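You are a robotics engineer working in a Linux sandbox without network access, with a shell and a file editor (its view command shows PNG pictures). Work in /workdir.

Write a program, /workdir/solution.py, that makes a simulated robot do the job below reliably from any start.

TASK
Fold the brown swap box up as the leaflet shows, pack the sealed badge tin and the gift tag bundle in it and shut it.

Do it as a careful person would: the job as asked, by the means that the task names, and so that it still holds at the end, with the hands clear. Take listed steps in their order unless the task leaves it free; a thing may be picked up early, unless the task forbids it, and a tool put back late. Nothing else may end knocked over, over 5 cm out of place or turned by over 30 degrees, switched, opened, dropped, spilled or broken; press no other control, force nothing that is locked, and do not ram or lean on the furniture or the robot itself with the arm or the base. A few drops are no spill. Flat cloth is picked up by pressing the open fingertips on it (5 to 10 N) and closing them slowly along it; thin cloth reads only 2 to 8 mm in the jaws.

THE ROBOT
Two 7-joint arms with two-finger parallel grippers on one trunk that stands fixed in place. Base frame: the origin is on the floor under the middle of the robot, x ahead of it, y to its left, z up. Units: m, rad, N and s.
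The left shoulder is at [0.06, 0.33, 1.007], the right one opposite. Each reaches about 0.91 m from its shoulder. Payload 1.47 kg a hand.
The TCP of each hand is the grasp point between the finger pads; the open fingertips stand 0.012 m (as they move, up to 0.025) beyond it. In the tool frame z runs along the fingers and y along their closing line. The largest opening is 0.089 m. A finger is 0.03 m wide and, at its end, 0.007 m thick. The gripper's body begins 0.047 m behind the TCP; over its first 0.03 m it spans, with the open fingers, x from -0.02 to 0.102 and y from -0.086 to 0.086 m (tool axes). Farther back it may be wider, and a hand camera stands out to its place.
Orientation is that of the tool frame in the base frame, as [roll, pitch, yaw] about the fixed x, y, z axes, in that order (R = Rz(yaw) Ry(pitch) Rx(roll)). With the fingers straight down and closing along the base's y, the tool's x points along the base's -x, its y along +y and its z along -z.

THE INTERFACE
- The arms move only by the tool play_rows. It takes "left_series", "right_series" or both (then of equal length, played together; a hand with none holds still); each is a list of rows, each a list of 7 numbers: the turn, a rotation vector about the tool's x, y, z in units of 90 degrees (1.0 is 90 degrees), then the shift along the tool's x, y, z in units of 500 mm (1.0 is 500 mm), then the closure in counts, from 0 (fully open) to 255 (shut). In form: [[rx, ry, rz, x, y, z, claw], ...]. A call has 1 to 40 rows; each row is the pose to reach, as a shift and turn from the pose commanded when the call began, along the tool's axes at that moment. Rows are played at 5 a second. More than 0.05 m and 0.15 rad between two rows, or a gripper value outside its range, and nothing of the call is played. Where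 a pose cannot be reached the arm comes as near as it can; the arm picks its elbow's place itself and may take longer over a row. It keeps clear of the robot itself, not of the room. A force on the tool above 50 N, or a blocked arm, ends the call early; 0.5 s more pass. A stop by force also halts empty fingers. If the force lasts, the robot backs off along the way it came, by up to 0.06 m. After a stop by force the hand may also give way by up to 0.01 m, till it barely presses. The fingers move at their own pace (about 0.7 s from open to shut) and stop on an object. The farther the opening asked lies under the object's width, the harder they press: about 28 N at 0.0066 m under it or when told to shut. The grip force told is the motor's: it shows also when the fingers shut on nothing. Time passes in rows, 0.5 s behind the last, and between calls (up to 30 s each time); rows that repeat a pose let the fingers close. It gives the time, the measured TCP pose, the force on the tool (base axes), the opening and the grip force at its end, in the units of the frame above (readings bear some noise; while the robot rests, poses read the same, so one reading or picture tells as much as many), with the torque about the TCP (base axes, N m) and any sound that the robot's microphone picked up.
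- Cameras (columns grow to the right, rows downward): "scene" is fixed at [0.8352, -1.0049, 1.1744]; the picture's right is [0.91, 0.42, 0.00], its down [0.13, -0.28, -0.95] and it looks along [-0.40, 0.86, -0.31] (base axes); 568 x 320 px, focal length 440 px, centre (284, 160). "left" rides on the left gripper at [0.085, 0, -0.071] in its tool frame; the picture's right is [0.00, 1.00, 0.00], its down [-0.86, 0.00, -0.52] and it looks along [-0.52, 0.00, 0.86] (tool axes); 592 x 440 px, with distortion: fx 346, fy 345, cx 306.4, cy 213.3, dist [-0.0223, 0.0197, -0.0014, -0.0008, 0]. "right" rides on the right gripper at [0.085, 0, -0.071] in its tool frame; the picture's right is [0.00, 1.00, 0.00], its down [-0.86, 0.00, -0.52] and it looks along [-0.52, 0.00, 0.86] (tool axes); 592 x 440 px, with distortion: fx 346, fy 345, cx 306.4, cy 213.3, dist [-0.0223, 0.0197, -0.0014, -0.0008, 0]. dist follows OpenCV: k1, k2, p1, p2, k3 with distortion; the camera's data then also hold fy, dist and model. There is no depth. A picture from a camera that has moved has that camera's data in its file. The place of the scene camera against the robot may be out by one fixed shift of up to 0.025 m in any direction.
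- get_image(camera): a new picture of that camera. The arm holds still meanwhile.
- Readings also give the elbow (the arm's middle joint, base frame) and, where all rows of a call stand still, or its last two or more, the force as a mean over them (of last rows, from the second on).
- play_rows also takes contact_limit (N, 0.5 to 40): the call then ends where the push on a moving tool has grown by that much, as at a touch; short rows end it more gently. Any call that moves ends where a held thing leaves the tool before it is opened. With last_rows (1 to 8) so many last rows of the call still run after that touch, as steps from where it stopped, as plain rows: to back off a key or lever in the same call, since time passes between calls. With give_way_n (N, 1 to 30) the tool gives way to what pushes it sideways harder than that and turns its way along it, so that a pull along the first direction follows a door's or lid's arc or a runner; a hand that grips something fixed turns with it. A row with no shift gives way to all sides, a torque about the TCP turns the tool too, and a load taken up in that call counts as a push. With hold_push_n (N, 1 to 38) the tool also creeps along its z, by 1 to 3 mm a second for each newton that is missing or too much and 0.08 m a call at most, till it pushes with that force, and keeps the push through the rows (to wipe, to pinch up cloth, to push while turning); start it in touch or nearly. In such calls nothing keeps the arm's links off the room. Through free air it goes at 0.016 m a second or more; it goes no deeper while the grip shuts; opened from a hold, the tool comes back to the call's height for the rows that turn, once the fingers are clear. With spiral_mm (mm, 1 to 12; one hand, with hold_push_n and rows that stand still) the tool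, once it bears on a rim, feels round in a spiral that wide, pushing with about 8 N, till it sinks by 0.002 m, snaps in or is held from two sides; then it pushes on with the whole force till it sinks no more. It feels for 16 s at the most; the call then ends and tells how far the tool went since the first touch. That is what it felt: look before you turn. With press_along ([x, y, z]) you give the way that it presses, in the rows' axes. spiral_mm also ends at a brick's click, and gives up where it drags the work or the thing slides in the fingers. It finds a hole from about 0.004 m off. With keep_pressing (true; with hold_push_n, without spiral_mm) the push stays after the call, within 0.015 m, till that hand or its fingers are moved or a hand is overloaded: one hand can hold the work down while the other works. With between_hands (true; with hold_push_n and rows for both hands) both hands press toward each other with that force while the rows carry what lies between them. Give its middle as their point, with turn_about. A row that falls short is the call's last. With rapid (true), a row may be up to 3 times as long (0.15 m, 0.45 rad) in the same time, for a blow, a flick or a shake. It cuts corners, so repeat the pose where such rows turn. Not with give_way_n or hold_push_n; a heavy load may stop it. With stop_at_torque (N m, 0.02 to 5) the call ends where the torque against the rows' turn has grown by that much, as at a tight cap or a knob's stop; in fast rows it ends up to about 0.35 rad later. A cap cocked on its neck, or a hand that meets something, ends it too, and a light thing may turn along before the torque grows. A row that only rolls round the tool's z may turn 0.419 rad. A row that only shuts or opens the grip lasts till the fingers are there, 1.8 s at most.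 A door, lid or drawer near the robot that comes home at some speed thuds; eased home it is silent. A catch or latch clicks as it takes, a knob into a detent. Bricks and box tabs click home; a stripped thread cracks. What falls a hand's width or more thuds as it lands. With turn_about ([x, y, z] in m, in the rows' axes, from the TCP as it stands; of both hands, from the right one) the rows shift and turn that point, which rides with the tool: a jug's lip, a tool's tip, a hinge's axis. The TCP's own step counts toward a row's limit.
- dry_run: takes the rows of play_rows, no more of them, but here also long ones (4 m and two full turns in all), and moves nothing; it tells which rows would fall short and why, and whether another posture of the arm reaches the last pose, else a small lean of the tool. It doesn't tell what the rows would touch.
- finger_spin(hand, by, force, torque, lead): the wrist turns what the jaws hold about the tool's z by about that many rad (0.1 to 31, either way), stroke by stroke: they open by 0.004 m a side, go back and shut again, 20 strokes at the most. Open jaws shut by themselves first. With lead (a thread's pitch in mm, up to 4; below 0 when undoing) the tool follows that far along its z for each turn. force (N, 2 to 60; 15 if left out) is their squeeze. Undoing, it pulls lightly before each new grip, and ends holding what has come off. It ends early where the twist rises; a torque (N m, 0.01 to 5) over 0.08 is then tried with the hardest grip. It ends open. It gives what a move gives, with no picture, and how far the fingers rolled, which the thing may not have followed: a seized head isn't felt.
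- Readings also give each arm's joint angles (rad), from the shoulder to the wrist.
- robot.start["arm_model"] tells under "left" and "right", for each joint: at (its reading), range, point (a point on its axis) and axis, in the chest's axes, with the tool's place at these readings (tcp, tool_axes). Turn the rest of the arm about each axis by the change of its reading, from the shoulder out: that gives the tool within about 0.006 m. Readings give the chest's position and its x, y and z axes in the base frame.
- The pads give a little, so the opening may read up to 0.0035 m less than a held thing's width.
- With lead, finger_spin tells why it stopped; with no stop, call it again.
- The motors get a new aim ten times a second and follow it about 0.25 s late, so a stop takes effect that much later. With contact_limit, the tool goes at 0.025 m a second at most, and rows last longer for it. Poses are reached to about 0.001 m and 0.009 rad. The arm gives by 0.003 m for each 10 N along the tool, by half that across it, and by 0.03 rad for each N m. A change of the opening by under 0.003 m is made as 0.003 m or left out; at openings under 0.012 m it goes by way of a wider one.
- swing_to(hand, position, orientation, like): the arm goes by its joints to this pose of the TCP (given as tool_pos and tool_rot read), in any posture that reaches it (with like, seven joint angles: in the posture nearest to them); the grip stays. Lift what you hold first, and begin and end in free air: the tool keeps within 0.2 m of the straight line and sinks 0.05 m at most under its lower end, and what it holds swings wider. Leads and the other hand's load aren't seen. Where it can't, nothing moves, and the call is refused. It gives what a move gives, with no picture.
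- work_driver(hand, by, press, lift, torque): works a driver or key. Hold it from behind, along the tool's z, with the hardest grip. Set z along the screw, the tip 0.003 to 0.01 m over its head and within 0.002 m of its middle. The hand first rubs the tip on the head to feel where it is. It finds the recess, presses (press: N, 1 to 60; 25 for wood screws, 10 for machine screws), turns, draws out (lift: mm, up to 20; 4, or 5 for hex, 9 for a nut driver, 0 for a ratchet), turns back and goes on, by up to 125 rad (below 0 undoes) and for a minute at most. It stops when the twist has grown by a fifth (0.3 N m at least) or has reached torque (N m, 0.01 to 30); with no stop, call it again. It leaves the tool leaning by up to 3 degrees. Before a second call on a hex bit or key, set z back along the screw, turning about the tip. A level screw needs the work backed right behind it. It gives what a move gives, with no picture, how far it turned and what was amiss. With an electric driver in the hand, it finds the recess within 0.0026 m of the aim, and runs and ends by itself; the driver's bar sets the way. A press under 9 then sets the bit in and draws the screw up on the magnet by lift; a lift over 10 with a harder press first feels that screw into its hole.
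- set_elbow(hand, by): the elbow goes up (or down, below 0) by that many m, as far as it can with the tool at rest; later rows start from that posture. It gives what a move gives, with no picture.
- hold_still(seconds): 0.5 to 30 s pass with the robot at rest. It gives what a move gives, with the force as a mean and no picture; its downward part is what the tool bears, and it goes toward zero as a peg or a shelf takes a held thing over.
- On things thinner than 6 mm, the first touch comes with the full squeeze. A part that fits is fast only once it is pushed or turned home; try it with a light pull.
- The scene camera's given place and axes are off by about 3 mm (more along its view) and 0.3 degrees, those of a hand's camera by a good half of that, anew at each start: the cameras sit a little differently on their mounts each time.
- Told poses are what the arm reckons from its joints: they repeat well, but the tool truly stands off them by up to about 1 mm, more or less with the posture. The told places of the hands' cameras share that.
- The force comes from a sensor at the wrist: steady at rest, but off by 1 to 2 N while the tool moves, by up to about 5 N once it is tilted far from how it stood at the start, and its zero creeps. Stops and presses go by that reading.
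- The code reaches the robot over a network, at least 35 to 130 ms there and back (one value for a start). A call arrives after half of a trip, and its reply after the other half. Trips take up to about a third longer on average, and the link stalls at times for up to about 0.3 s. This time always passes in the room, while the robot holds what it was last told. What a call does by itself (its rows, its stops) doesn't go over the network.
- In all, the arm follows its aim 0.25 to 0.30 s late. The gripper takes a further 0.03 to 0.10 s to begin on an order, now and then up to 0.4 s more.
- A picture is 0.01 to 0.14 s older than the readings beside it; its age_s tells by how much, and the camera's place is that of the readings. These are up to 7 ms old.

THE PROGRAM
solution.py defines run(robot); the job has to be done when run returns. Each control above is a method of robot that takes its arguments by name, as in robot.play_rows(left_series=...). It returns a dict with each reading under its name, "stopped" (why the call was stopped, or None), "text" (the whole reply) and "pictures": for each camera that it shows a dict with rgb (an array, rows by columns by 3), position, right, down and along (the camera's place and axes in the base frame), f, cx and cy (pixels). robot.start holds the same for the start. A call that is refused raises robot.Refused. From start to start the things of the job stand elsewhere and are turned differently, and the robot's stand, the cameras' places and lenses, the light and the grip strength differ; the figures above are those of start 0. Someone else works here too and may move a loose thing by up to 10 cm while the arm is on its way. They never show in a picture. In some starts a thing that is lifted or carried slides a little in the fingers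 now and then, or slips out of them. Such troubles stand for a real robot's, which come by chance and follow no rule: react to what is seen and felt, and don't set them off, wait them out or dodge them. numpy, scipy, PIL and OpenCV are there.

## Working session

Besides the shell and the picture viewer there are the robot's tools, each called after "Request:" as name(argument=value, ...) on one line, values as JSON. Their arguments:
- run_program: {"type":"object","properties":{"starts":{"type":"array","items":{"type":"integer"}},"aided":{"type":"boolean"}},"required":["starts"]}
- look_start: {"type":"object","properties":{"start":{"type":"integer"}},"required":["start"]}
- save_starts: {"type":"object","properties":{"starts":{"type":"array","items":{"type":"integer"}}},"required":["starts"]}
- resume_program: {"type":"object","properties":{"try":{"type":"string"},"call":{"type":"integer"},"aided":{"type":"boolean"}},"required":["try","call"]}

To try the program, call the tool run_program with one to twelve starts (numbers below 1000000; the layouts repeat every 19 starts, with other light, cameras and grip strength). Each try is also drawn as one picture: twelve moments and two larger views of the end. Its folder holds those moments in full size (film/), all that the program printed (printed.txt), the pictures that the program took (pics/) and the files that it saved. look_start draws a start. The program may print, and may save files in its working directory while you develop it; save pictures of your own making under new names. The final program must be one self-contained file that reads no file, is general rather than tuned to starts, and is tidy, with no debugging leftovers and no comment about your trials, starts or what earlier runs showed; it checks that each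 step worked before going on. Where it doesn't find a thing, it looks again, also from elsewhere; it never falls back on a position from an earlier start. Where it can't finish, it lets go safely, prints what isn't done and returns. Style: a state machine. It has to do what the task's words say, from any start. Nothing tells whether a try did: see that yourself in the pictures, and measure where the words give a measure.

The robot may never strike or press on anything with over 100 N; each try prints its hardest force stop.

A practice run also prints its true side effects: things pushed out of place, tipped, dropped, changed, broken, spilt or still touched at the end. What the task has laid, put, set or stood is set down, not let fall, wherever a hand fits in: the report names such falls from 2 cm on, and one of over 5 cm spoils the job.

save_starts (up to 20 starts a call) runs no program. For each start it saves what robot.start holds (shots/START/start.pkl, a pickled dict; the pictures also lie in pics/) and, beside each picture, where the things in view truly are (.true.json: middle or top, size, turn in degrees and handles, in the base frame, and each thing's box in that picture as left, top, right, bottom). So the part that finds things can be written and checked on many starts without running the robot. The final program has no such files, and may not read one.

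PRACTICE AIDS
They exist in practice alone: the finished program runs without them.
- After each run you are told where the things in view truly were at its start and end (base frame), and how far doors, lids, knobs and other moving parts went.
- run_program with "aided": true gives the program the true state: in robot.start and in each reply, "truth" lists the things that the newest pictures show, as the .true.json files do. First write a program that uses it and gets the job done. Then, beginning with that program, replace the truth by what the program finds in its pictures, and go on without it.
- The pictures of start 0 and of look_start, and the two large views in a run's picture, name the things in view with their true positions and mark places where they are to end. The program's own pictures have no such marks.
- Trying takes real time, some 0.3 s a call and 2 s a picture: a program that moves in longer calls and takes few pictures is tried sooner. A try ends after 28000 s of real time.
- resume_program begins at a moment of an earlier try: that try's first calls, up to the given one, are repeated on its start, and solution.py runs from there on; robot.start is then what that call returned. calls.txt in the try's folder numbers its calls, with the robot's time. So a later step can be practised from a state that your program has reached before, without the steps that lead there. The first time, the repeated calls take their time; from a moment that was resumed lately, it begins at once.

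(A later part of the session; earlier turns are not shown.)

```bash
cd /workdir/dev; cat src/p0_head.py src/p1_box.py src/p2_vision.py
```

```text
"""Fold the swap box as its leaflet shows, pack the tin and the tags, and shut it.

Lengths on the box are in mm and angles in degrees; the base frame is in m. The box
frame has its origin under the middle of the box's floor, y toward the lid, z up.
"""
import contextlib
import copy
import enum
import itertools
import re
from collections import namedtuple
from functools import cached_property, partial

import cv2
import numpy as np
from scipy import linalg, ndimage, spatial
from scipy.spatial.transform import Rotation

HANDS = ("left", "right")
X, Y, Z = np.eye(3)
TABLE_Z = 0.735


class Trouble(Exception):
    """A step did not go as it should."""


class OutOfReach(Trouble):
    """An arm could not get to a pose."""


# ---------------------------------------------------------------- geometry

def sind(a):
    return np.sin(np.radians(a))


def cosd(a):
    return np.cos(np.radians(a))


def polar(a):
    return np.array([cosd(a), sind(a)])


def wrap(a):
    return (a + 180) % 360 - 180


def norm(v):
    return np.linalg.norm(v, axis=-1)


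def dot(a, b):
    return (a * b).sum(-1)


def unit(v):
    v = np.asarray(v, float)
    return v / np.maximum(norm(v), 1e-9)[..., None]


def across(v, axis):
    """The part of v at right angles to a unit axis."""
    return v - axis * dot(v, axis)[..., None]


def turn(axis, angle):
    """Rotation matrices about an axis, for one angle or many."""
    return Rotation.from_rotvec(np.multiply.outer(np.radians(angle), axis)).as_matrix()


def rotvec(R):
    return Rotation.from_matrix(R).as_rotvec()


# ---------------------------------------------------------------- the blank

Panel = namedtuple("Panel", "parent hinge outward outline")
THICK = 3.0


def _panels():
    """The flat blank. A name ending in - or + lies on that side of the box's x."""
    def both(*half):
        return np.array(list(half) + [(-x, y) for x, y in reversed(half)], float)

    panels = {
        "floor": Panel(None, 0, Z, both((76.5, -76.5), (76.5, 76.5))),
        "front": Panel("floor", 76.5, -Y, both((76.5, -76.5), (76.5, -119.6))),
        "rim": Panel("front", 119.6, -Y, both((74, -119.6), (74, -126.5))),
        "inner": Panel("rim", 126.5, -Y, both((73, -126.5), (70, -166.7), (60, -166.7),
                                              (58, -169.7), (26, -169.7), (24, -166.7))),
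        "back": Panel("floor", 76.5, Y, both((76.5, 76.5), (76.5, 119.6))),
        "lid": Panel("back", 119.6, Y, both((72, 119.6), (72, 262.6))),
        "flap": Panel("lid", 262.6, Y, both((66, 262.6), (55, 296.4))),
    }
    halves = {
        "side": ("floor", 76.5, X, [(76.5, -73.2), (119.6, -73.2), (119.6, 73.2), (76.5, 73.2)]),
        "front ear": ("side", 73.2, -Y, [(78.5, -73.2), (117, -73.2), (117, -110), (107.5, -128.5),
                                         (78.5, -128.5)]),
        "back ear": ("side", 73.2, Y, [(78.5, 73.2), (117, 73.2), (117, 102), (107, 122.3), (78.5, 122.3)]),
        "wing": ("lid", 72, X, [(72, 124), (82, 129), (93, 141), (106, 164), (106, 241), (72, 255)]),
    }
    for s in (-1, 1):
        for name, (parent, hinge, outward, outline) in halves.items():
            parent = parent if parent in panels else sided(parent, s)
            panels[sided(name, s)] = Panel(parent, hinge, outward * [s, 1, 1], np.array(outline) * [s, 1])
    return panels


def sided(name, s):
    return name + ("+" if s > 0 else "-")


def along_outline(outline, step):
    """Points spaced along a polygon, and the direction of its edge at each."""
    points, directions = [], []
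    for a, b in zip(outline, np.roll(outline, -1, 0)):
        n = max(1, round(norm(b - a) / step))
        points += [a + (b - a) * (i + 0.5) / n for i in range(n)]
        directions += [unit(b - a)] * n
    return np.array(points), np.array(directions)


def both_faces(points):
    return np.vstack([np.c_[points, np.full(len(points), z)] for z in (0, THICK)])


PANELS = _panels()
HINGES = [name for name in PANELS if name != "floor"]
CORNERS = {name: both_faces(p.outline) for name, p in PANELS.items()}
EDGE_POINTS = {name: both_faces(along_outline(p.outline, 5)[0]) for name, p in PANELS.items()}
FACE_POINTS = {name: np.c_[np.mgrid[tuple(map(slice, p.outline.min(0), p.outline.max(0), (6j, 6j)))].reshape(2, -1).T,
                           np.zeros(36)] for name, p in PANELS.items()}
EDGE_AHEAD = {name: both_faces(sum(along_outline(p.outline, 5))) for name, p in PANELS.items()}


class Box:
    """The box's place on the table and the angles of its creases."""

    def __init__(self, x=0.0, y=0.0, yaw=0.0, z=TABLE_Z, **angles):
        self.state = {"x": x, "y": y, "yaw": yaw, "z": z, **dict.fromkeys(HINGES, 0.0), **angles}

    def __getitem__(self, name):
        return self.state[name]

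    def but(self, changes):
        return Box(**{**self.state, **changes})

    @property
    def origin(self):
        return np.array([self["x"], self["y"], self["z"]])

    @property
    def axes(self):
        return turn(Z, self["yaw"])

    def to_base(self, points):
        return self.origin + np.asarray(points) @ self.axes.T / 1000

    def to_box(self, points):
        return (points - self.origin) @ self.axes * 1000

    def folded(self, flat):
        """Where points given on the flat panels now lie, by panel, in the box frame."""
        frames = {None: (np.eye(3), np.zeros(3))}
        for name, panel in PANELS.items():
            R, t = frames[panel.parent]
            if panel.parent:
                n, a = panel.outward, self[name]
                fold = (np.eye(3) + (cosd(a) - 1) * (np.outer(n, n) + np.outer(Z, Z))
                        + sind(a) * (np.outer(Z, n) - np.outer(n, Z)))
                pivot = n * panel.hinge + Z * THICK / 2
                R, t = R @ fold, t + R @ (pivot - fold @ pivot)
            frames[name] = R, t
        return [points @ frames[name][0].T + frames[name][1] for name, points in flat.items()]

    def cloud(self, flat=EDGE_POINTS):
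        return self.to_base(np.vstack(self.folded(flat)))

    def surface(self):
        """Points spread over the card's edges and faces."""
        return np.vstack([self.cloud()[::5], self.cloud(FACE_POINTS)])


# ---------------------------------------------------------------- pictures

class View:
    """One picture of a hand camera, straightened and sorted by colour.

    tint is how red and how yellow that camera has shown the table so far, or None.
    """

    def __init__(self, hand, picture, tint=None):
        self.hand = hand
        self.eye = np.array(picture["position"], float)
        self.axes = np.column_stack([picture[k] for k in ("right", "down", "along")])
        self.focal = np.array([picture["f"], picture.get("fy", picture["f"])], float)
        self.centre = np.array([picture["cx"], picture["cy"]], float)
        K = np.array([[self.focal[0], 0, self.centre[0]], [0, self.focal[1], self.centre[1]], [0, 0, 1]])
        dist = np.array(picture.get("dist", [0] * 5), float)
        rgb = cv2.undistort(np.asarray(picture["rgb"], np.float32), K, dist)
        self.shape = rgb.shape[:2]
        self.log = np.log(cv2.GaussianBlur(rgb, (0, 0), 0.7) + 4)
        light, red, yellow = self.log[..., 1], -np.diff(self.log)[..., 0], -np.diff(self.log)[..., 1]
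        (usual_red, usual_yellow), reach = (tint, 0.08) if tint else ((0.29, 0.19), 0.17)
        white = (np.abs(red - usual_red) < reach) & (np.abs(yellow - usual_yellow) < reach) & (light > 3.6)
        if white.sum() < 800:
            raise Trouble("the picture shows no table")
        white &= light > np.percentile(light[white], 95) - 0.5
        self.tint = np.median(red[white]), np.median(yellow[white])
        light, red, yellow = (c - np.median(c[white]) for c in (light, red, yellow))
        self.light = light
        self.blue = (red < -0.3) & (yellow < -0.25) & (light > -2.2)
        self.blueness = np.where((yellow < -0.14) & (light > -2.2), -red - yellow, 0)
        self.golden = yellow > 0.25
        self.red = (red - yellow > 0.4) & (red > 0.45) & (light > -1.5)
        rusty = np.clip((red - 0.3 * yellow - 0.145) / 0.06, 0, 1)
        self.card = np.clip(yellow / 0.26, 0, 1) * (1 - rusty)
        self.rusty = (rusty > 0.5) & (yellow > 0.13) & ~self.red
        self.pale = (yellow < 0.12) & (np.abs(red) < 0.25) & (light > -0.75)
        dark = (light < -0.75) & (yellow < 0.15) | (light < -1.7)
        self.hidden = grown(shrunk(dark, 1), 4) | grown(self.blue | self.red, 3)

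    @cached_property
    def evidence(self):
        """1 where the picture shows card, -1 where it shows something else, 0 where it tells nothing."""
        return np.where(self.hidden, 0, np.clip((self.card - 0.36) / 0.25, -1, 1))

    @cached_property
    def coarse(self):
        return cv2.resize(self.evidence, None, fx=0.5, fy=0.5, interpolation=cv2.INTER_AREA)

    def patches(self, kind):
        """Masks that may show a thing. Glare pales the tin's blue; it is then known by the sun printed on it."""
        if kind == "tags":
            return [self.red]
        masks = [self.blue]
        for level in (0.18, 0.26, 0.36, 0.5):
            parts, _ = ndimage.label(ndimage.binary_fill_holes(self.blueness > level))
            masks.append(np.isin(parts, parts[self.golden]) & (parts > 0))
        return masks

    def hide(self, chain):
        """Disregard what lies behind a chain of balls: the other arm."""
        chain = np.linspace(chain[:-1], chain[1:], 6).reshape(-1, 4)
        pixels, depth = self.project(chain[:, :3])
        mask = self.hidden.astype(np.uint8)
        for at, far, radius in zip(pixels, depth, chain[:, 3]):
            if far > 0.06:
                cv2.circle(mask, tuple(at.astype(int).tolist()), int((radius + 0.006) / far * self.focal[0]), 1, -1)
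        self.hidden = mask > 0

    def corrected(self, error):
        """The picture with its camera's place put right by three shifts (mm) and three turns (degrees)."""
        view = copy.copy(self)
        view.eye, view.axes = self.eye + self.axes @ error[:3] / 1000, self.axes @ turn(error[3:], 1.0)
        return view

    def project(self, points):
        """Pixels and depths of points."""
        local = (points - self.eye) @ self.axes
        depth = local[..., 2]
        return local[..., :2] / np.maximum(depth, 0.02)[..., None] * self.focal + self.centre, depth

    def on_plane(self, pixels, z):
        """The points at height z that these pixels show."""
        rays = np.c_[(pixels - self.centre) / self.focal, np.ones(len(pixels))] @ self.axes.T
        return self.eye + rays * (z - self.eye[2]) / np.minimum(rays[:, 2:], -1e-3)

    def sample(self, image, pixels, outside=0.0):
        order = 0 if image.dtype == bool else 1
        return ndimage.map_coordinates(image, [pixels[..., 1], pixels[..., 0]], order=order, cval=outside)


def disc(radius):
    return cv2.getStructuringElement(cv2.MORPH_ELLIPSE, (2 * radius + 1,) * 2)


def grown(mask, radius):
    return cv2.dilate(mask.astype(np.uint8), disc(radius)) > 0


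def shrunk(mask, radius):
    return cv2.erode(mask.astype(np.uint8), disc(radius)) > 0


def paint(shape, panels):
    """The silhouette of panels, each given by the pixels of its two faces' corners."""
    mask = np.zeros(shape, np.uint8)
    for corners in panels:
        low, high = np.split(np.round(np.clip(corners, -1e4, 1e4) * 16).astype(np.int32), 2)
        rims = np.stack([low, np.roll(low, 1, 0), np.roll(high, 1, 0), high], 1)
        for polygon in (low, high, *rims):
            cv2.fillPoly(mask, [polygon], 1, shift=4)
    return mask


Fit = namedtuple("Fit", "box match error doubt")


class Eyes:
    """Finds the box in pictures by fitting its silhouette, and learns how the cameras sit on their mounts."""

    BLUR_SHIFT = 0.2
    MOUNT_SLACK = (1.5, 1.5, 2, 0.17, 0.17, 0.17)
    POSTURE_SLACK = (1.2, 1.2, 1.2, 0.1, 0.1, 0.1)

    def __init__(self):
        self.error = {hand: np.zeros(6) for hand in HANDS}
        self.doubt = np.diag(np.square(self.MOUNT_SLACK * len(HANDS)))

    def mounted(self, view):
        return view.corrected(self.error[view.hand])

    def pixels(self, view, points):
        return self.mounted(view).project(points)[0]

    def seen(self, view, image, points, outside=0.0):
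        return view.sample(image, self.pixels(view, points), outside)

    def silhouette(self, view, box, scale=1.0):
        shape = tuple(round(n * scale) for n in view.shape)
        return paint(shape, [(self.pixels(view, box.to_base(c)) + 0.5) * scale - 0.5 for c in box.folded(CORNERS)])

    def search(self, views, box, reach, yaws):
        """The best place for the box, folded as it is, within reach of where it was thought to be."""
        cell, half = 0.004, 85
        n = round(reach / cell)
        steps = np.arange(-n - half, n + half + 1) * cell
        plane = box.origin + steps[None, :, None] * X + steps[:, None, None] * Y
        evidence = [self.seen(v, v.evidence, plane).astype(np.float32) for v in views]
        best = (-np.inf,)
        for yaw in yaws:
            score = 0
            panels = [box.but({"yaw": yaw}).to_base(c) for c in box.folded(CORNERS)]
            for view, image in zip(views, evidence):
                rays = [(c - view.eye) / np.maximum(view.eye[2] - c[:, 2:], 0.05) for c in panels]
                cast = [view.eye + r * (view.eye[2] - box["z"]) - box.origin for r in rays]
                shape = paint((2 * half + 1,) * 2, [c[:, :2] / cell + half for c in cast]) > 0
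                score = score + cv2.matchTemplate(image, (2 * shape - grown(shape, 3)).astype(np.float32), cv2.TM_CCORR)
            _, value, _, (i, j) = cv2.minMaxLoc(score)
            best = max(best, (value, box["x"] + (i - n) * cell, box["y"] + (j - n) * cell, yaw))
        return box.but(dict(zip(("x", "y", "yaw"), best[1:])))

    def cover(self, views, box):
        """How much more card than anything else the silhouette covers."""
        return sum((self.silhouette(view, box, 0.5) * view.coarse).sum() for view in views)

    def scan(self, views, box, name, angles):
        """The angle of one crease at which the silhouette covers the card best."""
        scores = [self.cover(views, box.but({name: a})) - 0.8 * abs(a - box[name]) for a in angles]
        return box.but({name: float(angles[np.argmax(scores)])})

    def agreement(self, view, box):
        """The share of the box's silhouette, near its outline, where the picture shows card."""
        shape = self.silhouette(view, box) > 0
        band = shrunk(shape, 6) & ~shrunk(shape, 40) & ~view.hidden
        return (view.card[band] > 0.4).mean() if band.sum() > 2000 else 1.0

    def edges(self, view, box, reach):
        """Silhouette points that show: their index, outward normal, and how far out the card's edge lies."""
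        at = self.pixels(view, box.cloud())
        normal = unit(self.pixels(view, box.cloud(EDGE_AHEAD)) - at)[:, ::-1] * [1, -1]
        fine = self.silhouette(view, box, 3) > 0
        index, at, normal = np.tile(np.arange(len(at)), 2), np.vstack([at, at]), np.vstack([normal, -normal])
        keep = np.ones(len(at), bool)
        for out, wanted in ((-1.5, True), (0.7, False), (2, False), (4, False)):
            keep &= view.sample(fine, (at + normal * out) * 3 + 1) == wanted
        for out in (-3, 0, 3):
            keep &= ~view.sample(view.hidden, at + normal * out, True)
        index, at, normal = index[keep], at[keep], normal[keep]
        steps = np.arange(-reach - 2, reach + 2.1, 0.5)
        line = at[:, None] + normal[:, None] * steps[:, None]
        profile = view.sample(view.card, line)
        drop = -ndimage.gaussian_filter1d(profile, 2.0, axis=1, order=1, mode="nearest") * 6
        drop[view.sample(view.hidden, line, True)] = 0
        peak = 3 + np.argmax((drop * (1 - 0.4 * np.abs(steps) / reach))[:, 3:-3], axis=1)
        a, b, c = (drop[np.arange(len(at)), peak + k] for k in (-1, 0, 1))
        offset = steps[peak] + np.clip(0.25 * (a - c) / np.minimum(a - 2 * b + c, -1e-6), -0.5, 0.5) - self.BLUR_SHIFT
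        return index, normal, np.where(b > 0.35, offset, np.nan)

    def fit(self, views, box, slack):
        """Refine the quantities named in slack, each expected within its slack of its value.

        The cameras' mounts and each picture's own place are refined along with them. match is the
        share of the box's outline that the pictures bear out.
        """
        scale = linalg.block_diag(np.diag(list(slack.values())), np.linalg.cholesky(self.doubt),
                                  np.diag(self.POSTURE_SLACK * len(views)))
        mounts = slice(len(slack), len(slack) + len(self.doubt))

        def unpack(value):
            change = scale @ value
            errors = dict(zip(HANDS, change[mounts].reshape(-1, 6)))
            placed = [v.corrected(errors[v.hand] + own) for v, own in zip(views, change[mounts.stop:].reshape(-1, 6))]
            return box.but({name: box[name] + by for name, by in zip(slack, change)}), placed, errors

        def outline(value, found):
            guess, placed, _ = unpack(value)
            cloud = guess.cloud()
            return np.concatenate([dot(self.pixels(v, cloud[i]), normal) for v, (i, normal, _) in zip(placed, found)])

        value, identity = np.zeros(len(scale)), np.eye(len(scale))
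        for reach in (16, 12, 8, 5, 3, 3):
            guess, placed, _ = unpack(value)
            found = [self.edges(v, guess, reach) for v in placed]
            miss = np.concatenate([f[2] for f in found])
            here = outline(value, found)
            J = np.column_stack([(outline(value + d / 100, found) - here) * 100 for d in identity])
            step = np.zeros(len(value))
            for _ in range(6):
                left = np.nan_to_num(miss - J @ step, nan=1e3)
                weight = 0.4 / (1 + (left / (reach / 3)) ** 2) ** 2
                H = J.T @ (J * weight[:, None]) + identity
                step = np.linalg.solve(H, J.T @ (weight * np.nan_to_num(miss)) - value)
            value = value + step
        guess, _, errors = unpack(value)
        return Fit(guess, np.clip(2 - np.abs(left) / 1.5, 0, 1).sum() / max(len(left), 60),
                   {hand: self.error[hand] + errors[hand] for hand in HANDS},
                   (scale @ np.linalg.solve(H, scale.T))[mounts, mounts])

    def learn(self, fit):
        """Keep what a good fit of several pictures tells about the cameras' mounts."""
        if fit.match > 0.88:
            self.error, self.doubt = fit.error, fit.doubt
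```

```bash
cd /workdir/dev; cat src/p7_bench.py
```

```text
# ---------------------------------------------------------------- seeing and moving at the table

POSE_SLACK = {"x": 0.012, "y": 0.012, "yaw": 4}


class Bench:
    """What is known of the table, and the moves that all steps share."""

    def __init__(self, robot):
        self.rig, self.eyes, self.planner = Rig(robot), Eyes(), Planner(None)
        self.box = None
        self.things = {}
        self.fixed = {"rim"}
        self.busy, self.parked = set(), set()
        self.last_alarm = None

    def obstacles(self, hand):
        """The other arm, at its work or parked, as balls."""
        pose = self.rig.pose(other(hand)) if other(hand) in self.busy else park_ways(other(hand))[0].legs["park"][0]
        return arm_balls(other(hand), [pose])[0] + [0, 0, 0, ARMS_APART]

    def choose(self, plan, frame, obstacles=(), limit=60):
        cost, chosen = self.planner.choose(plan, frame, obstacles)
        if cost > limit:
            raise Trouble("there is no room for this move")
        return chosen

    def raised(self, hand, pose, slant=0.25):
        """The pose drawn up clear of the box, and a little toward its shoulder to spare its reach."""
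        top = self.box.cloud(CORNERS)[:, 2].max() + 0.06 if self.box else 0
        rise = max(0, top - pose.p[2], TABLE_Z + 0.14 - pose.p[2])
        return pose._replace(p=pose.p + rise * (Z + slant * unit(across(SHOULDER[hand] - pose.p, Z))))

    def rise(self, hand):
        """Draw the hand up clear of the box, by any way that the arm can go."""
        for slant in (0.25, 0, -0.4):
            aim = self.rig.aim[hand]
            clear = self.raised(hand, aim, slant)
            if clear.p[2] > aim.p[2] + 0.005:
                with contextlib.suppress(OutOfReach):
                    self.rig.go(hand, shifted(aim, min(60, (clear.p[2] - aim.p[2]) * 1000) * Z), clear)
        if self.rig.aim[hand].p[2] < TABLE_Z + 0.11:
            raise OutOfReach(f"the {hand} hand cannot be raised")

    def fly(self, hand, pose):
        """Go through free air to above a pose."""
        self.park(other(hand))
        self.swing(hand, self.raised(hand, pose))
        self.parked.discard(hand)

    def swing(self, hand, pose):
        """Go to a pose by the arm's joints, drawing the hand in first if it would sweep over anything tall."""
        self.rise(hand)
        rig, start = self.rig, self.rig.aim[hand]
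        routes = [Way(hand, {"swing": rig.sweep(hand, start, pose)}, stop=None)]
        routes += [Way(hand, {"swing": rig.sweep(hand, start, stop) + rig.sweep(hand, stop, pose)}, 2, stop=stop)
                   for stop in drawn_in(hand, start) + drawn_in(hand, pose)]
        if stop := self.choose(routes, BASE, limit=np.inf).stop:
            with contextlib.suppress(OutOfReach):
                rig.swing(hand, stop)
        try:
            rig.swing(hand, pose)
        except OutOfReach:
            rig.swing(hand, halfway(hand, rig.aim[hand], pose))
            rig.swing(hand, pose)
        if abs(rig.aim[hand].width - pose.width) > 3:
            rig.grip(hand, pose.width)

    def park(self, hand):
        if hand not in self.parked | self.busy:
            self.swing(hand, self.choose(park_ways(hand), BASE, self.obstacles(hand), np.inf).legs["park"][0])
            self.parked.add(hand)

    def picture(self, hand, target, aside=0, **options):
        """Look at a point from the side of the hand's shoulder."""
        toward = SHOULDER[hand] - target
        azimuth = np.degrees(np.arctan2(toward[1], toward[0])) + aside
        ways = view_ways(hand, target * 1000, azimuth, self.box.axes[:, 0], **options)
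        for _ in range(4):
            way = self.choose(ways, BASE, self.obstacles(hand), np.inf)
            with contextlib.suppress(OutOfReach):
                self.fly(hand, way.legs["view"][0])
                return self.rig.view(hand)
            ways = [w for w in ways if norm(w.p[0] - way.p[0]) > 0.05]
        raise Trouble(f"the {hand} hand finds no place to look from")

    def middle(self):
        cloud = self.box.cloud(CORNERS)
        return (cloud.min(0) + cloud.max(0)) / 2 * [0.6, 0.6, 1] + self.box.origin * [0.4, 0.4, 0]

    def measure(self, views, creases, guesses=()):
        """Find the box anew, and the angles of the creases named, each among the angles given for it.

        guesses are other sets of angles that the box may have instead of the expected ones.
        """
        near, far = (0.024, 6), (0.13, 40)
        for searches in ([near], [far, near]):
            fits = []
            for box in (self.box, *map(self.box.but, guesses)):
                for reach, twist in searches:
                    box = self.eyes.search(views, box, reach, box["yaw"] + np.arange(-twist, twist + 1, 2))
                    for name, angles in creases.items():
                        box = self.eyes.scan(views, box, name, angles)
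                bent = [n for n in HINGES if (n in creases or box[n] > 8) and n not in self.fixed]
                fits.append(self.eyes.fit(views, box, {**POSE_SLACK, **dict.fromkeys(bent, 6)}))
            covers = np.array([self.eyes.cover(views, fit.box) for fit in fits])
            ranks = np.array([fit.match for fit in fits]) + covers / max(covers.max(), 1)
            ranks[0] += 0.05
            best = fits[ranks.argmax()]
            if best.match > 0.68:
                self.box = best.box
                if len(views) > 1:
                    self.eyes.learn(best)
                return
        raise Trouble("the box does not look as it should")

    def glance(self, hand, creases=None, play=20):
        """Look again while the other hand holds the box, which may have shifted under it by play mm."""
        before = self.box
        self.measure([self.picture(hand, self.middle())], creases or {})
        if norm(before.to_box(self.box.origin)) > play or abs(wrap(self.box["yaw"] - before["yaw"])) > play / 2:
            raise Trouble("the box has shifted under the hand that holds it")

    def expect(self, angles):
        self.box = self.box.but(angles)

    def leg(self, way, name):
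        return [in_base(self.box, pose) for pose in way.legs[name]]

    def follow(self, way, name, step=30, **options):
        return self.rig.go(way.hand, *self.leg(way, name), step=step, **options)

    def is_in_place(self, view):
        """Whether a picture shows the box where it should be. An alarm that has proved false is not raised twice."""
        refuted = self.last_alarm is not None and norm(self.last_alarm - self.box.origin) < 0.004
        moved = not refuted and self.eyes.agreement(view, self.box) < 0.6
        if moved:
            self.last_alarm = self.box.origin
        return not moved

    def approach(self, way, name, step=30):
        """Come down to a leg from free air, after seeing that the box is still there."""
        first, *rest = self.leg(way, name)
        self.fly(way.hand, first)
        if not self.busy and not self.is_in_place(self.rig.view(way.hand)):
            raise Trouble("the box is not where it was")
        self.rig.go(way.hand, first)
        self.rig.go(way.hand, *rest, step=step)

    def hold(self, way, force):
        """Press the box down and keep it so."""
        self.approach(way, "over")
        self.follow(way, "down", 2, contact_limit=3)
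        self.busy.add(way.hand)
        self.rig.press(way.hand, force, 10, keep_pressing=True)

    def let_up(self, hand):
        self.rig.unload(hand, 40 * Z)
        self.busy.discard(hand)

    def pinch(self, hand, least, most):
        width = self.rig.grip(hand, 0)
        if not least <= width <= most:
            raise Trouble(f"the fingers shut to {width:.1f} mm, so they missed the card")

    def grip_wall(self, way):
        self.approach(way, "enter")
        self.busy.add(way.hand)
        self.follow(way, "grip")
        self.pinch(way.hand, way.thick - 2.2, way.thick + 4)

    def release_wall(self, hand):
        self.rig.grip(hand, 35)
        self.let_up(hand)

    def lift_edge(self, way, top, force=18):
        """Push on a flat panel's edge toward its crease, and raise it by friction; a raised edge gives way at once."""
        rig, hand, outward = self.rig, way.hand, self.box.axes @ way.outward

        def radial(a):
            return outward * cosd(a) + Z * sind(a)

        self.approach(way, "beside")
        zero = rig.force(hand)
        self.follow(way, "touch", 2, contact_limit=5)
        rig.press(hand, 4, 3)
        rig.go(hand, shifted(rig.aim[hand], -6 * outward))
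        rig.press(hand, force, 4, unit(-outward - 0.1 * Z))
        # The arm gives under the push and may bear on the table, whose friction would take the push off the edge.
        for _ in range(4):
            relief = 0.4 * max(0, (rig.force(hand) - zero)[2] - 2) * Z
            rig.push(hand, force, -outward, [shifted(rig.aim[hand], relief)] * 8)
            if (rig.force(hand) - zero)[2] < 5:
                break
        low, angle, slid = rig.aim[hand].p[2], 0, False
        for goal in (32, 42, top):
            load = rig.force(hand) - zero
            if load @ radial(angle) < force / 2:
                slid = angle > 0
                break
            slack = 0.4 * across(load, outward) if angle == 0 else 0.6 * across(across(load, outward), Z)
            path = [shifted(rig.aim[hand], way.length * (radial(a) - radial(angle)) + slack)
                    for a in np.linspace(angle, goal, 5)]
            rig.push(hand, force, -radial((2 * angle + goal) / 3), path, step=2)
            angle = np.degrees(np.arcsin(np.clip((rig.aim[hand].p[2] - low) * 1000 / way.length, -1, 1)))
        rig.unload(hand, outward * (way.length * (1 - cosd(angle)) + 22) + 8 * Z)
        if slid:
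            raise Trouble("the finger slid off the card's edge")

    def withdraw(self, hand):
        """Let go of whatever the hand is at, and draw back along the fingers or else as the arm can."""
        rig = self.rig
        rig.sync(hand)
        self.busy.discard(hand)
        if 1.5 < rig.pose(hand).width < 65:
            rig.grip(hand, rig.pose(hand).width + 22)
        if self.raised(hand, rig.aim[hand]).p[2] > rig.aim[hand].p[2] + 0.01:
            homeward = unit(across(SHOULDER[hand] - rig.aim[hand].p, Z))
            for by in (10 * Z - 45 * rig.aim[hand].R[:, 2], 50 * Z, 30 * Z + 50 * homeward):
                with contextlib.suppress(OutOfReach):
                    rig.unload(hand, by)
                    return


# ---------------------------------------------------------------- the folding steps

def span(low, high, step=6):
    return np.arange(low, high + 1, step)


def fold_side(bench, plan, s):
    (hold, way), name = plan, sided("side", s)
    bench.hold(hold, 36)
    bench.glance(way.hand)
    if bench.box[name] < 14:
        bench.lift_edge(way, 52)
        bench.expect({name: 23})
        bench.glance(way.hand)
    bench.approach(way, "enter", 10)
    bench.follow(way, "sweep")
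    bench.expect({name: 68})
    bench.follow(way, "return")
    bench.let_up(hold.hand)


def sweep_ear(bench, way, result):
    bench.approach(way, "enter")
    bench.follow(way, "sweep")
    bench.expect(result)
    bench.follow(way, "leave")


def fold_ears(bench, plan, end):
    hold, *ways = plan
    bench.hold(hold, 12)
    bench.glance(ways[0].hand)
    for s, way in zip(SIDES, ways):
        name = sided("front ear" if end == FRONT else "back ear", s)
        if bench.box[name] < 60:
            sweep_ear(bench, way, {name: 80})
    bench.let_up(hold.hand)


def lift_front(bench, plan):
    hold, way = plan
    bench.hold(hold, 36)
    bench.glance(way.hand)
    if bench.box["inner"] + bench.box["rim"] + bench.box["front"] < 18:
        bench.lift_edge(way, 58)
        bench.expect({"inner": 22, "rim": 2})
        bench.glance(way.hand)
    bench.approach(way, "enter", 8)
    bench.follow(way, "grip")
    bench.pinch(way.hand, 0.8, 6)
    bench.follow(way, "swing")
    bench.expect({"front": 44, "rim": 3, "inner": 30})
    bench.follow(way, "leave")
    bench.let_up(hold.hand)


LOCKED = {"front": 90, "rim": 86, "inner": 94, "side-": 88, "side+": 88, "front ear-": 90, "front ear+": 90}
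SPRUNG = {"front": 52, "rim": 33, "inner": 70, "side-": 77, "side+": 77, "front ear-": 78, "front ear+": 78}


def lock_front(bench, plan):
    upright, rim, (roll, tab), _ = plan
    rig, front, back = bench.rig, roll.hand, upright.hand
    bench.approach(upright, "over")
    bench.busy.add(back)
    bench.follow(upright, "down", 4)
    rig.press(back, 10, keep_pressing=True)
    if abs(rig.aim[back].p[2] - bench.leg(upright, "down")[-1].p[2]) > 0.013:
        raise Trouble("the fingers slipped off the back ears")
    bench.expect({"side-": 92, "side+": 92, "back ear-": 90, "back ear+": 90})
    bench.glance(front, play=10)
    if bench.box["rim"] < SPRUNG["rim"]:
        bench.approach(rim, "enter")
        bench.follow(rim, "raise", 5)
        bench.follow(rim, "bend", 2)
        bench.expect({"front": 51, "rim": 24, "inner": 33})
        bench.follow(rim, "leave")
        bench.glance(front, {"front": span(2, 80)}, play=12)
    if bench.box["front"] < 25:
        raise Trouble("the front wall did not come up")
    bench.approach(roll, "enter")
    bench.follow(roll, "roll", 5)
    bench.busy.add(front)
    bench.follow(roll, "pinch", 5)
    bench.expect({**LOCKED, "back ear-": 78, "back ear+": 78})
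    rig.unload(back, 40 * Z)
    bench.follow(tab, "over")
    bench.follow(tab, "down", 3)
    clicks = rig.clicks
    rig.press(back, 28, keep_pressing=True)
    for cycle in range(6):
        if rig.clicks > clicks:
            break
        bench.follow(roll, "tight")
        if cycle > 1 and rig.pose(front).width > 12.5:
            # The tabs stick on the floor short of their slots: ease off, so that the pinch can draw them on.
            rig.press(back, 8, keep_pressing=True)
            rig.press(back, 28, keep_pressing=True)
        bench.follow(roll, "loose")
    rig.grip(front, 30)
    bench.let_up(back)
    bench.let_up(front)


def seat_front(bench, way):
    bench.hold(way, 26)
    bench.let_up(way.hand)
    bench.expect(LOCKED)
    bench.fixed.update(LOCKED)


def raise_back(bench, plan):
    grip, way, *ears = plan
    rig, front = bench.rig, grip.hand
    bench.grip_wall(grip)
    bench.glance(way.hand)
    for s, ear in zip(SIDES, ears):
        sweep_ear(bench, ear, {sided("back ear", s): 92})
    level, pivot = rig.aim[front], bench.box.to_base([0, -78, 0])

    def tipped(angle):
        R = turn(bench.box.axes[:, 0], angle)
        return Pose(pivot + R @ (level.p - pivot), R @ level.R, 0)

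    rig.go(front, *map(tipped, (4, 8, 12)))
    bench.approach(way, "enter")
    rig.play({front: [tipped(a) for a in (8, 4, 0, 0)], way.hand: bench.leg(way, "take")})
    bench.follow(way, "swing")
    bench.expect({"back": 38, "lid": 2})
    bench.follow(way, "leave")
    bench.park(way.hand)
    bench.release_wall(front)


def fold_wing(bench, plan, s):
    (hold, twist, squeeze), name = plan, sided("wing", s)
    hand = twist.hand
    bench.hold(hold, 26)
    if bench.box[name] < 40:
        bench.glance(hand)
        bench.approach(twist, "enter")
        bench.follow(twist, "grip")
        bench.pinch(hand, 0.8, 6)
        bench.follow(twist, "twist")
        bench.expect({name: 58})
        bench.follow(twist, "leave")
    bench.glance(hand)
    bench.approach(squeeze, "enter")
    bench.follow(squeeze, "fold", 5)
    bench.follow(squeeze, "grip")
    bench.pinch(hand, 2, 12)
    bench.expect({name: 92})
    bench.follow(squeeze, "leave")
    bench.park(hand)
    bench.let_up(hold.hand)


def fold_flap(bench, plan):
    hold, way = plan
    bench.hold(hold, 26)
    bench.glance(way.hand)
    bench.approach(way, "enter")
    bench.follow(way, "grip")
    bench.pinch(way.hand, 0.8, 6)
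    bench.follow(way, "twist")
    bench.expect(dict(zip(("back", "lid", "flap"), way.rest)))
    bench.follow(way, "leave")
    bench.park(way.hand)
    bench.let_up(hold.hand)


SHUT = {"back": 88, "lid": 92, "flap": 84, "back ear-": 90, "back ear+": 90}
AJAR = [{"back": back, "lid": lid, "flap": 30} for back, lid in ((38, 30), (42, 42), (52, 46), (66, 60))]


def shut_lid(bench, plan):
    seat, hold, lid, blade = plan
    rig, front = bench.rig, hold.hand
    seat_front(bench, seat)
    bench.hold(hold, 10)
    bench.glance(lid.hand)
    bench.approach(lid, "enter")
    bench.busy.add(lid.hand)
    bench.follow(lid, "raise")
    if bench.follow(lid, "lower", 5, contact_limit=16):
        raise Trouble("the lid does not come down freely")
    rig.unload(front, bench.box.axes @ [0, -9, 18])
    rig.go(front, shifted(rig.aim[front], bench.box.axes @ [0, -50, 0]))
    bench.follow(blade, "enter")
    bench.follow(lid, "poise", 3)
    bench.follow(blade, "push", 4)
    if bench.follow(lid, "tuck", 3, contact_limit=20):
        raise Trouble("the flap does not go in")
    bench.follow(blade, "leave")
    bench.follow(lid, "shut", 3)
    bench.expect(SHUT)
    bench.follow(lid, "leave", 8)
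    bench.busy.clear()
```

```bash
cd /workdir/dev; sed -n 1,290p src/p8_job.py
```

```text
# ---------------------------------------------------------------- the job

Step = namedtuple("Step", "name plan work creases done")
Transfer = namedtuple("Transfer", "cost grasp thing goal")
LOOKOUTS = [np.array([x, y, TABLE_Z]) for x, y in
            ((0.5, 0.3), (0.5, -0.3), (0.75, 0.16), (0.75, -0.2), (0.55, -0.6), (0.55, 0.55), (0.35, 0))]


def is_locked(box):
    return box["front"] > 80 and box["rim"] > 60


def steps():
    """The leaflet's steps, then the packing and the shutting. done tells from the box whether a step holds."""
    def side(s):
        name = sided("side", s)
        return Step(f"fold the {'right' if s > 0 else 'left'} side up", partial(side_plan, s=s),
                    partial(fold_side, s=s), {name: span(0, 96)}, lambda box: box[name] > 50)

    def ears(end, name):
        names = [sided(name, s) for s in SIDES]
        return Step(f"fold the {name}s in", partial(ears_plan, end=end), partial(fold_ears, end=end),
                    {n: span(0, 90, 10) for n in names}, lambda box: all(box[n] > 60 for n in names))

    def wing(s):
        name = sided("wing", s)
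        return Step(f"fold the {'right' if s > 0 else 'left'} wing", partial(wing_plan, s=s), partial(fold_wing, s=s),
                    {name: span(0, 102)}, lambda box: box[name] > 78)

    return [
        side(-1), side(1), ears(FRONT, "front ear"), ears(BACK, "back ear"),
        Step("raise the front wall", front_plan, lift_front, {"front": span(0, 66), "inner": span(0, 66)},
             lambda box: box["front"] > 25),
        Step("roll the inner wall in", lock_plan, lock_front, {}, is_locked),
        Step("press the tabs home", lambda hands, box: seat_plan(hands[FRONT]), seat_front, {}, None),
        Step("raise the back wall", back_plan, raise_back, {"back": span(0, 60, 4), "lid": span(0, 40, 4)},
             lambda box: box["back"] > 24),
        wing(-1), wing(1),
        Step("fold the flap", flap_plan, fold_flap, {"lid": span(0, 40, 4), "flap": span(0, 90)},
             lambda box: box["flap"] > 30),
        Step("pack the tags", None, "tags", {}, None),
        Step("pack the tin", None, "tin", {}, None),
        Step("shut the lid", shut_plan, shut_lid,
             {"lid": span(2, 92, 3), "back": span(28, 88, 3), "flap": span(-24, 84)},
             lambda box: box["back"] + box["lid"] > 172),
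    ]


class State(enum.Enum):
    SURVEY = enum.auto()
    ARRANGE = enum.auto()
    WORK = enum.auto()
    INSPECT = enum.auto()
    RECOVER = enum.auto()
    FINISH = enum.auto()
    END = enum.auto()


class Job(Bench):
    """Each state is a method that returns the next state."""

    MOST_TROUBLES = 7
    MOST_ROUNDS = 220

    def __init__(self, robot):
        super().__init__(robot)
        self.todo = steps()
        self.hands, self.heading, self.slot_side = {}, 0, 1
        self.troubles = self.moves = self.setbacks = 0
        self.before, self.finished = None, False
        self.carrying = self.clearing_for = None
        self.packed = set()
        self.shunned = []

    def run(self):
        state, rounds = State.SURVEY, 0
        while state is not State.END:
            rounds += 1
            if rounds > self.MOST_ROUNDS and state is State.ARRANGE:
                state = State.FINISH
            try:
                state = getattr(self, state.name.lower())()
            except Trouble as trouble:
                self.troubles += 1
                if isinstance(trouble, OutOfReach) and state is State.WORK:
                    self.shunned.append(self.box)
                print(f"Trying to {self.todo[0].name if self.todo else 'finish'}: {trouble}")
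                state = State.RECOVER

    def overview(self):
        views = []
        for hand in HANDS:
            side = np.sign(SHOULDER[hand][1])
            self.parked.add(other(hand))
            self.fly(hand, camera_at(np.array([330, side * 360, 1310]), np.array([630, side * 220, 735]), -X))
            views.append(self.rig.view(hand))
        self.parked.clear()
        return views

    def spot_things(self, views, kinds):
        seen = {kind: thing for kind in kinds if (thing := spot_thing(self.eyes, views, kind))}
        self.things.update({kind: surer(self.things.get(kind), thing) for kind, thing in seen.items()})
        return set(seen)

    def survey(self):
        views = self.overview()
        box = self.eyes.search(views, Box(0.55, -0.1), 0.45, np.arange(0, 360, 5))
        fit = self.eyes.fit(views, box, POSE_SLACK)
        if fit.match < 0.5:
            raise Trouble("the blank is not to be seen")
        self.box = fit.box
        self.spot_things(views, KINDS)
        self.planner = Planner(Room(self.eyes, views, self.box, self.things.values()))
        for hand in HANDS:
            views += [self.picture(hand, self.middle(), aside, distance=410, tilt=22) for aside in (-50, 50)]
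        fit = self.eyes.fit(views, self.box, POSE_SLACK)
        self.box = fit.box
        self.eyes.learn(fit)
        self.spot_things(views, KINDS)
        self.planner = Planner(Room(self.eyes, views, self.box, self.things.values()))
        self.heading = 0 if cosd(self.box["yaw"]) > 0 else 180
        self.hands = dict(zip((BACK, FRONT), HANDS[::-1] if self.heading else HANDS))
        for kind in KINDS:
            self.locate(kind)
        return State.ARRANGE

    def loose(self):
        return [thing for kind, thing in self.things.items() if kind not in self.packed]

    def support(self):
        """What has to lie over the table: the floor, and a finger's place beside each edge that is yet to be lifted."""
        flat = [n for n in ("side-", "side+", "inner") if self.box[n] < 15]
        return np.vstack([CORNERS[name] + 22 * PANELS[name].outward for name in ["floor", *flat]]) * [1, 1, 0]

    def hindrances(self, plan, goal):
        """The things in the way of the box or of the hands; for each, how to choose its transfer, if one helps."""
        swept = np.vstack([box.surface() for box in between(self.box, goal)])
        cost, chosen = self.planner.choose(plan, goal)
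        for thing in self.loose():
            if thing.gap(swept) < 0.02 or self.planner.choose(plan, goal, thing.balls)[0] > cost + 2:
                choose = partial(self.way_aside, thing.kind, np.vstack([swept, low_points(chosen, goal)]))
                spot = choose().goal
                yield thing, choose if spot.gap(swept) > 0.02 and norm(spot.origin - thing.origin) > 0.02 else None

    def arrange(self):
        """Make room for the next step: put the things aside and slide the box to where the arms work well."""
        goal, self.clearing_for = self.clearing_for, None
        if self.todo[0].plan is None or self.moves >= 6 + self.troubles:
            return State.WORK
        plans, pinned = [s.plan(self.hands, self.box) for s in self.todo if s.plan], []
        place = partial(self.planner.place, self.box, plans, self.support(), self.heading, self.shunned, self.loose())
        for _ in range(2):
            goal = goal if goal and not pinned else place(pinned)
            for thing, choose in self.hindrances(plans[0], goal or self.box):
                if choose:
                    self.moves += 1
                    self.transfer(choose)
                    self.clearing_for = goal
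                    return State.INSPECT
                pinned.append(thing)
            if not pinned:
                break
        if not goal:
            return State.WORK
        self.moves += 1
        (self.slide if max(self.box["side-"], self.box["side+"]) > 50 else self.drag)(goal)
        return State.INSPECT

    def partway(self, goal, rate):
        """The farthest stop toward a goal to which the box can be moved in one go, and how."""
        for stop in between(self.box, goal, 4)[:0:-1]:
            cost, how = rate(stop)
            if cost < 40:
                break
        if cost > 80:
            self.shunned.append(goal)
            raise Trouble("the hands cannot move the box to a better place")
        return stop, how

    def drag_paths(self, goal):
        """The cost and the paths of the best pair of hands' places on the blank, far enough apart to turn it."""
        options = []
        for hand in HANDS:
            rated = [(self.planner.choose(way, BASE)[0], way) for way in drag_ways(hand, self.box, goal)]
            options.append([(cost, way, arm_balls(hand, way.legs["slide"][::4])[..., :3])
                            for cost, way in sorted(rated, key=lambda r: r[0])[:50]])

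        def cost(pair):
            (cost_a, a, balls_a), (cost_b, b, balls_b) = pair
            return (cost_a + cost_b + excess(-norm(a.spot - b.spot), -260, 35)
                    + excess(-arms_gap(balls_a, balls_b).min(), -0.06, 0.008))

        pair = min(itertools.product(*options), key=cost)
        return cost(pair), {way.hand: way.legs["slide"] for _, way, _ in pair}

    def drag(self, goal):
        """Slide the blank with both hands pressing on it."""
        rig, (goal, paths) = self.rig, self.partway(goal, self.drag_paths)
        for hand, path in paths.items():
            self.fly(hand, path[0])
            self.busy.add(hand)
            rig.go(hand, shifted(path[0], 8 * Z))
            rig.go(hand, shifted(path[0], -12 * Z), step=3, contact_limit=4)
            paths[hand] = [pose._replace(p=pose.p + rig.aim[hand].p - path[0].p) for pose in path[:1] * 4 + path]
        rig.play(paths, step=12, spin=5, hold_push_n=7)
        self.box = goal
        for hand in HANDS:
            self.let_up(hand)

    def slide(self, goal):
        goal, way = self.partway(goal, lambda stop: self.planner.choose(slide_ways(self.box, stop), BASE))
        self.grip_wall(way.grip)
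        self.rig.go(way.hand, *way.legs["slide"], step=15, spin=5)
        self.box = goal
        self.release_wall(way.hand)

    def work(self):
        step = self.todo[0]
        self.before = {name: self.box[name] for name in HINGES}
        if step.plan:
            loose = np.vstack([np.zeros((0, 4))] + [thing.balls for thing in self.loose()])
            step.work(self, self.choose(step.plan(self.hands, self.box), self.box, loose, 200))
        else:
            self.pack(step.work)
        self.finished = True
        return State.INSPECT

    def inspect(self):
        """Look at the box with both hands off it, and go on to the next step if this one holds."""
        step = self.todo[0]
        views = [self.picture(hand, self.middle()) for hand in sorted(HANDS, key=lambda h: h in self.parked)]
        shutting = step.work is shut_lid
        guesses = [self.before] * bool(self.before) + [SPRUNG] * int(self.box["rim"] > 20) + AJAR * shutting
        self.measure(views, step.creases if self.before else {}, guesses)
        seen = self.spot_things(views, KINDS)
        finished, self.finished, self.before = self.finished, False, None
        undone = [kind for kind in seen & self.packed if not self.is_packed(kind)]
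        if "front" in self.fixed and not is_locked(self.box):
            self.fixed = {"rim"}
            undone += [lock_front, seat_front]
        if step.work is lock_front and self.box["front"] < 25:
            undone.append(lift_front)
        if shutting and self.box["flap"] < 30 and not step.done(self.box):
            undone.append(fold_flap)
        if undone:
            self.todo[:0] = [s for s in steps() if s.work in undone]
            self.setbacks += 1
            return State.ARRANGE if self.setbacks < 5 else State.FINISH
        if step.plan is None:
            held = finished and self.is_packed(step.work)
        else:
            held = step.done(self.box) if step.done else finished
        if held:
            self.todo.pop(0)
            self.troubles, self.moves, self.shunned, self.last_alarm = 0, 0, [], None
        elif finished and (step.plan or self.moves > 2):
            self.troubles += 1
            print(f"The try to {step.name} did not hold.")
        if not self.todo or self.troubles > self.MOST_TROUBLES:
            return State.FINISH
        return State.ARRANGE

    def recover(self):
        if self.troubles > self.MOST_TROUBLES + 3:
            return State.FINISH
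        if self.carrying:
            self.set_down(self.carrying)
        for hand in sorted(HANDS, key=lambda h: h in self.busy):
            with contextlib.suppress(Trouble):
                self.withdraw(hand)
        if self.troubles > self.MOST_TROUBLES or not self.todo:
            return State.FINISH
        return State.INSPECT if self.hands else State.SURVEY

    def finish(self):
        for hand in HANDS:
            with contextlib.suppress(Trouble):
                self.park(hand)
        if self.todo:
            print("Not done: " + "; ".join(step.name for step in self.todo) + ".")
        else:
            print("The box is folded, packed and shut.")
        return State.END

    # the tin and the tags

    def is_packed(self, kind):
        """Whether a thing lies in the box, out of the way of the lid's wings and flap and of the other thing."""
```

```bash
cd /workdir/dev; python3 - <<'P'
from PIL import Image
import glob
d='/workdir/runs/099_start120/pics/'
names=['169_left','172_right','175_right','181_left','203_left','206_right','210_right','213_right','216_left']
W,H=592,440
im=Image.new('RGB',(W*3,H*3))
for i,n in enumerate(names):
    im.paste(Image.open(d+n+'.png').convert('RGB'),((i%3)*W,(i//3)*H))
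im.save('/workdir/pics/a.png')
P
cat ../runs/099_start120/pics/169_left.json | head -c 900; ls /workdir/runs/099_start120/film
```

```text
{"position": [0.4349, -0.0867, 1.097], "right": [-0.0541, -0.9448, 0.323], "down": [-0.9881, 0.0041, -0.1534], "along": [0.1437, -0.3275, -0.9339], "f": 346.0, "cx": 306.4, "cy": 213.3, "fy": 345.0, "dist": [-0.0223, 0.0197, -0.0014, -0.0008, 0], "model": "radial", "age_s": 0.021}00_0s.png
01_31s.png
02_75s.png
03_104s.png
04_131s.png
05_164s.png
06_226s.png
07_287s.png
08_361s.png
09_459s.png
10_599s.png
11_720s.png
```

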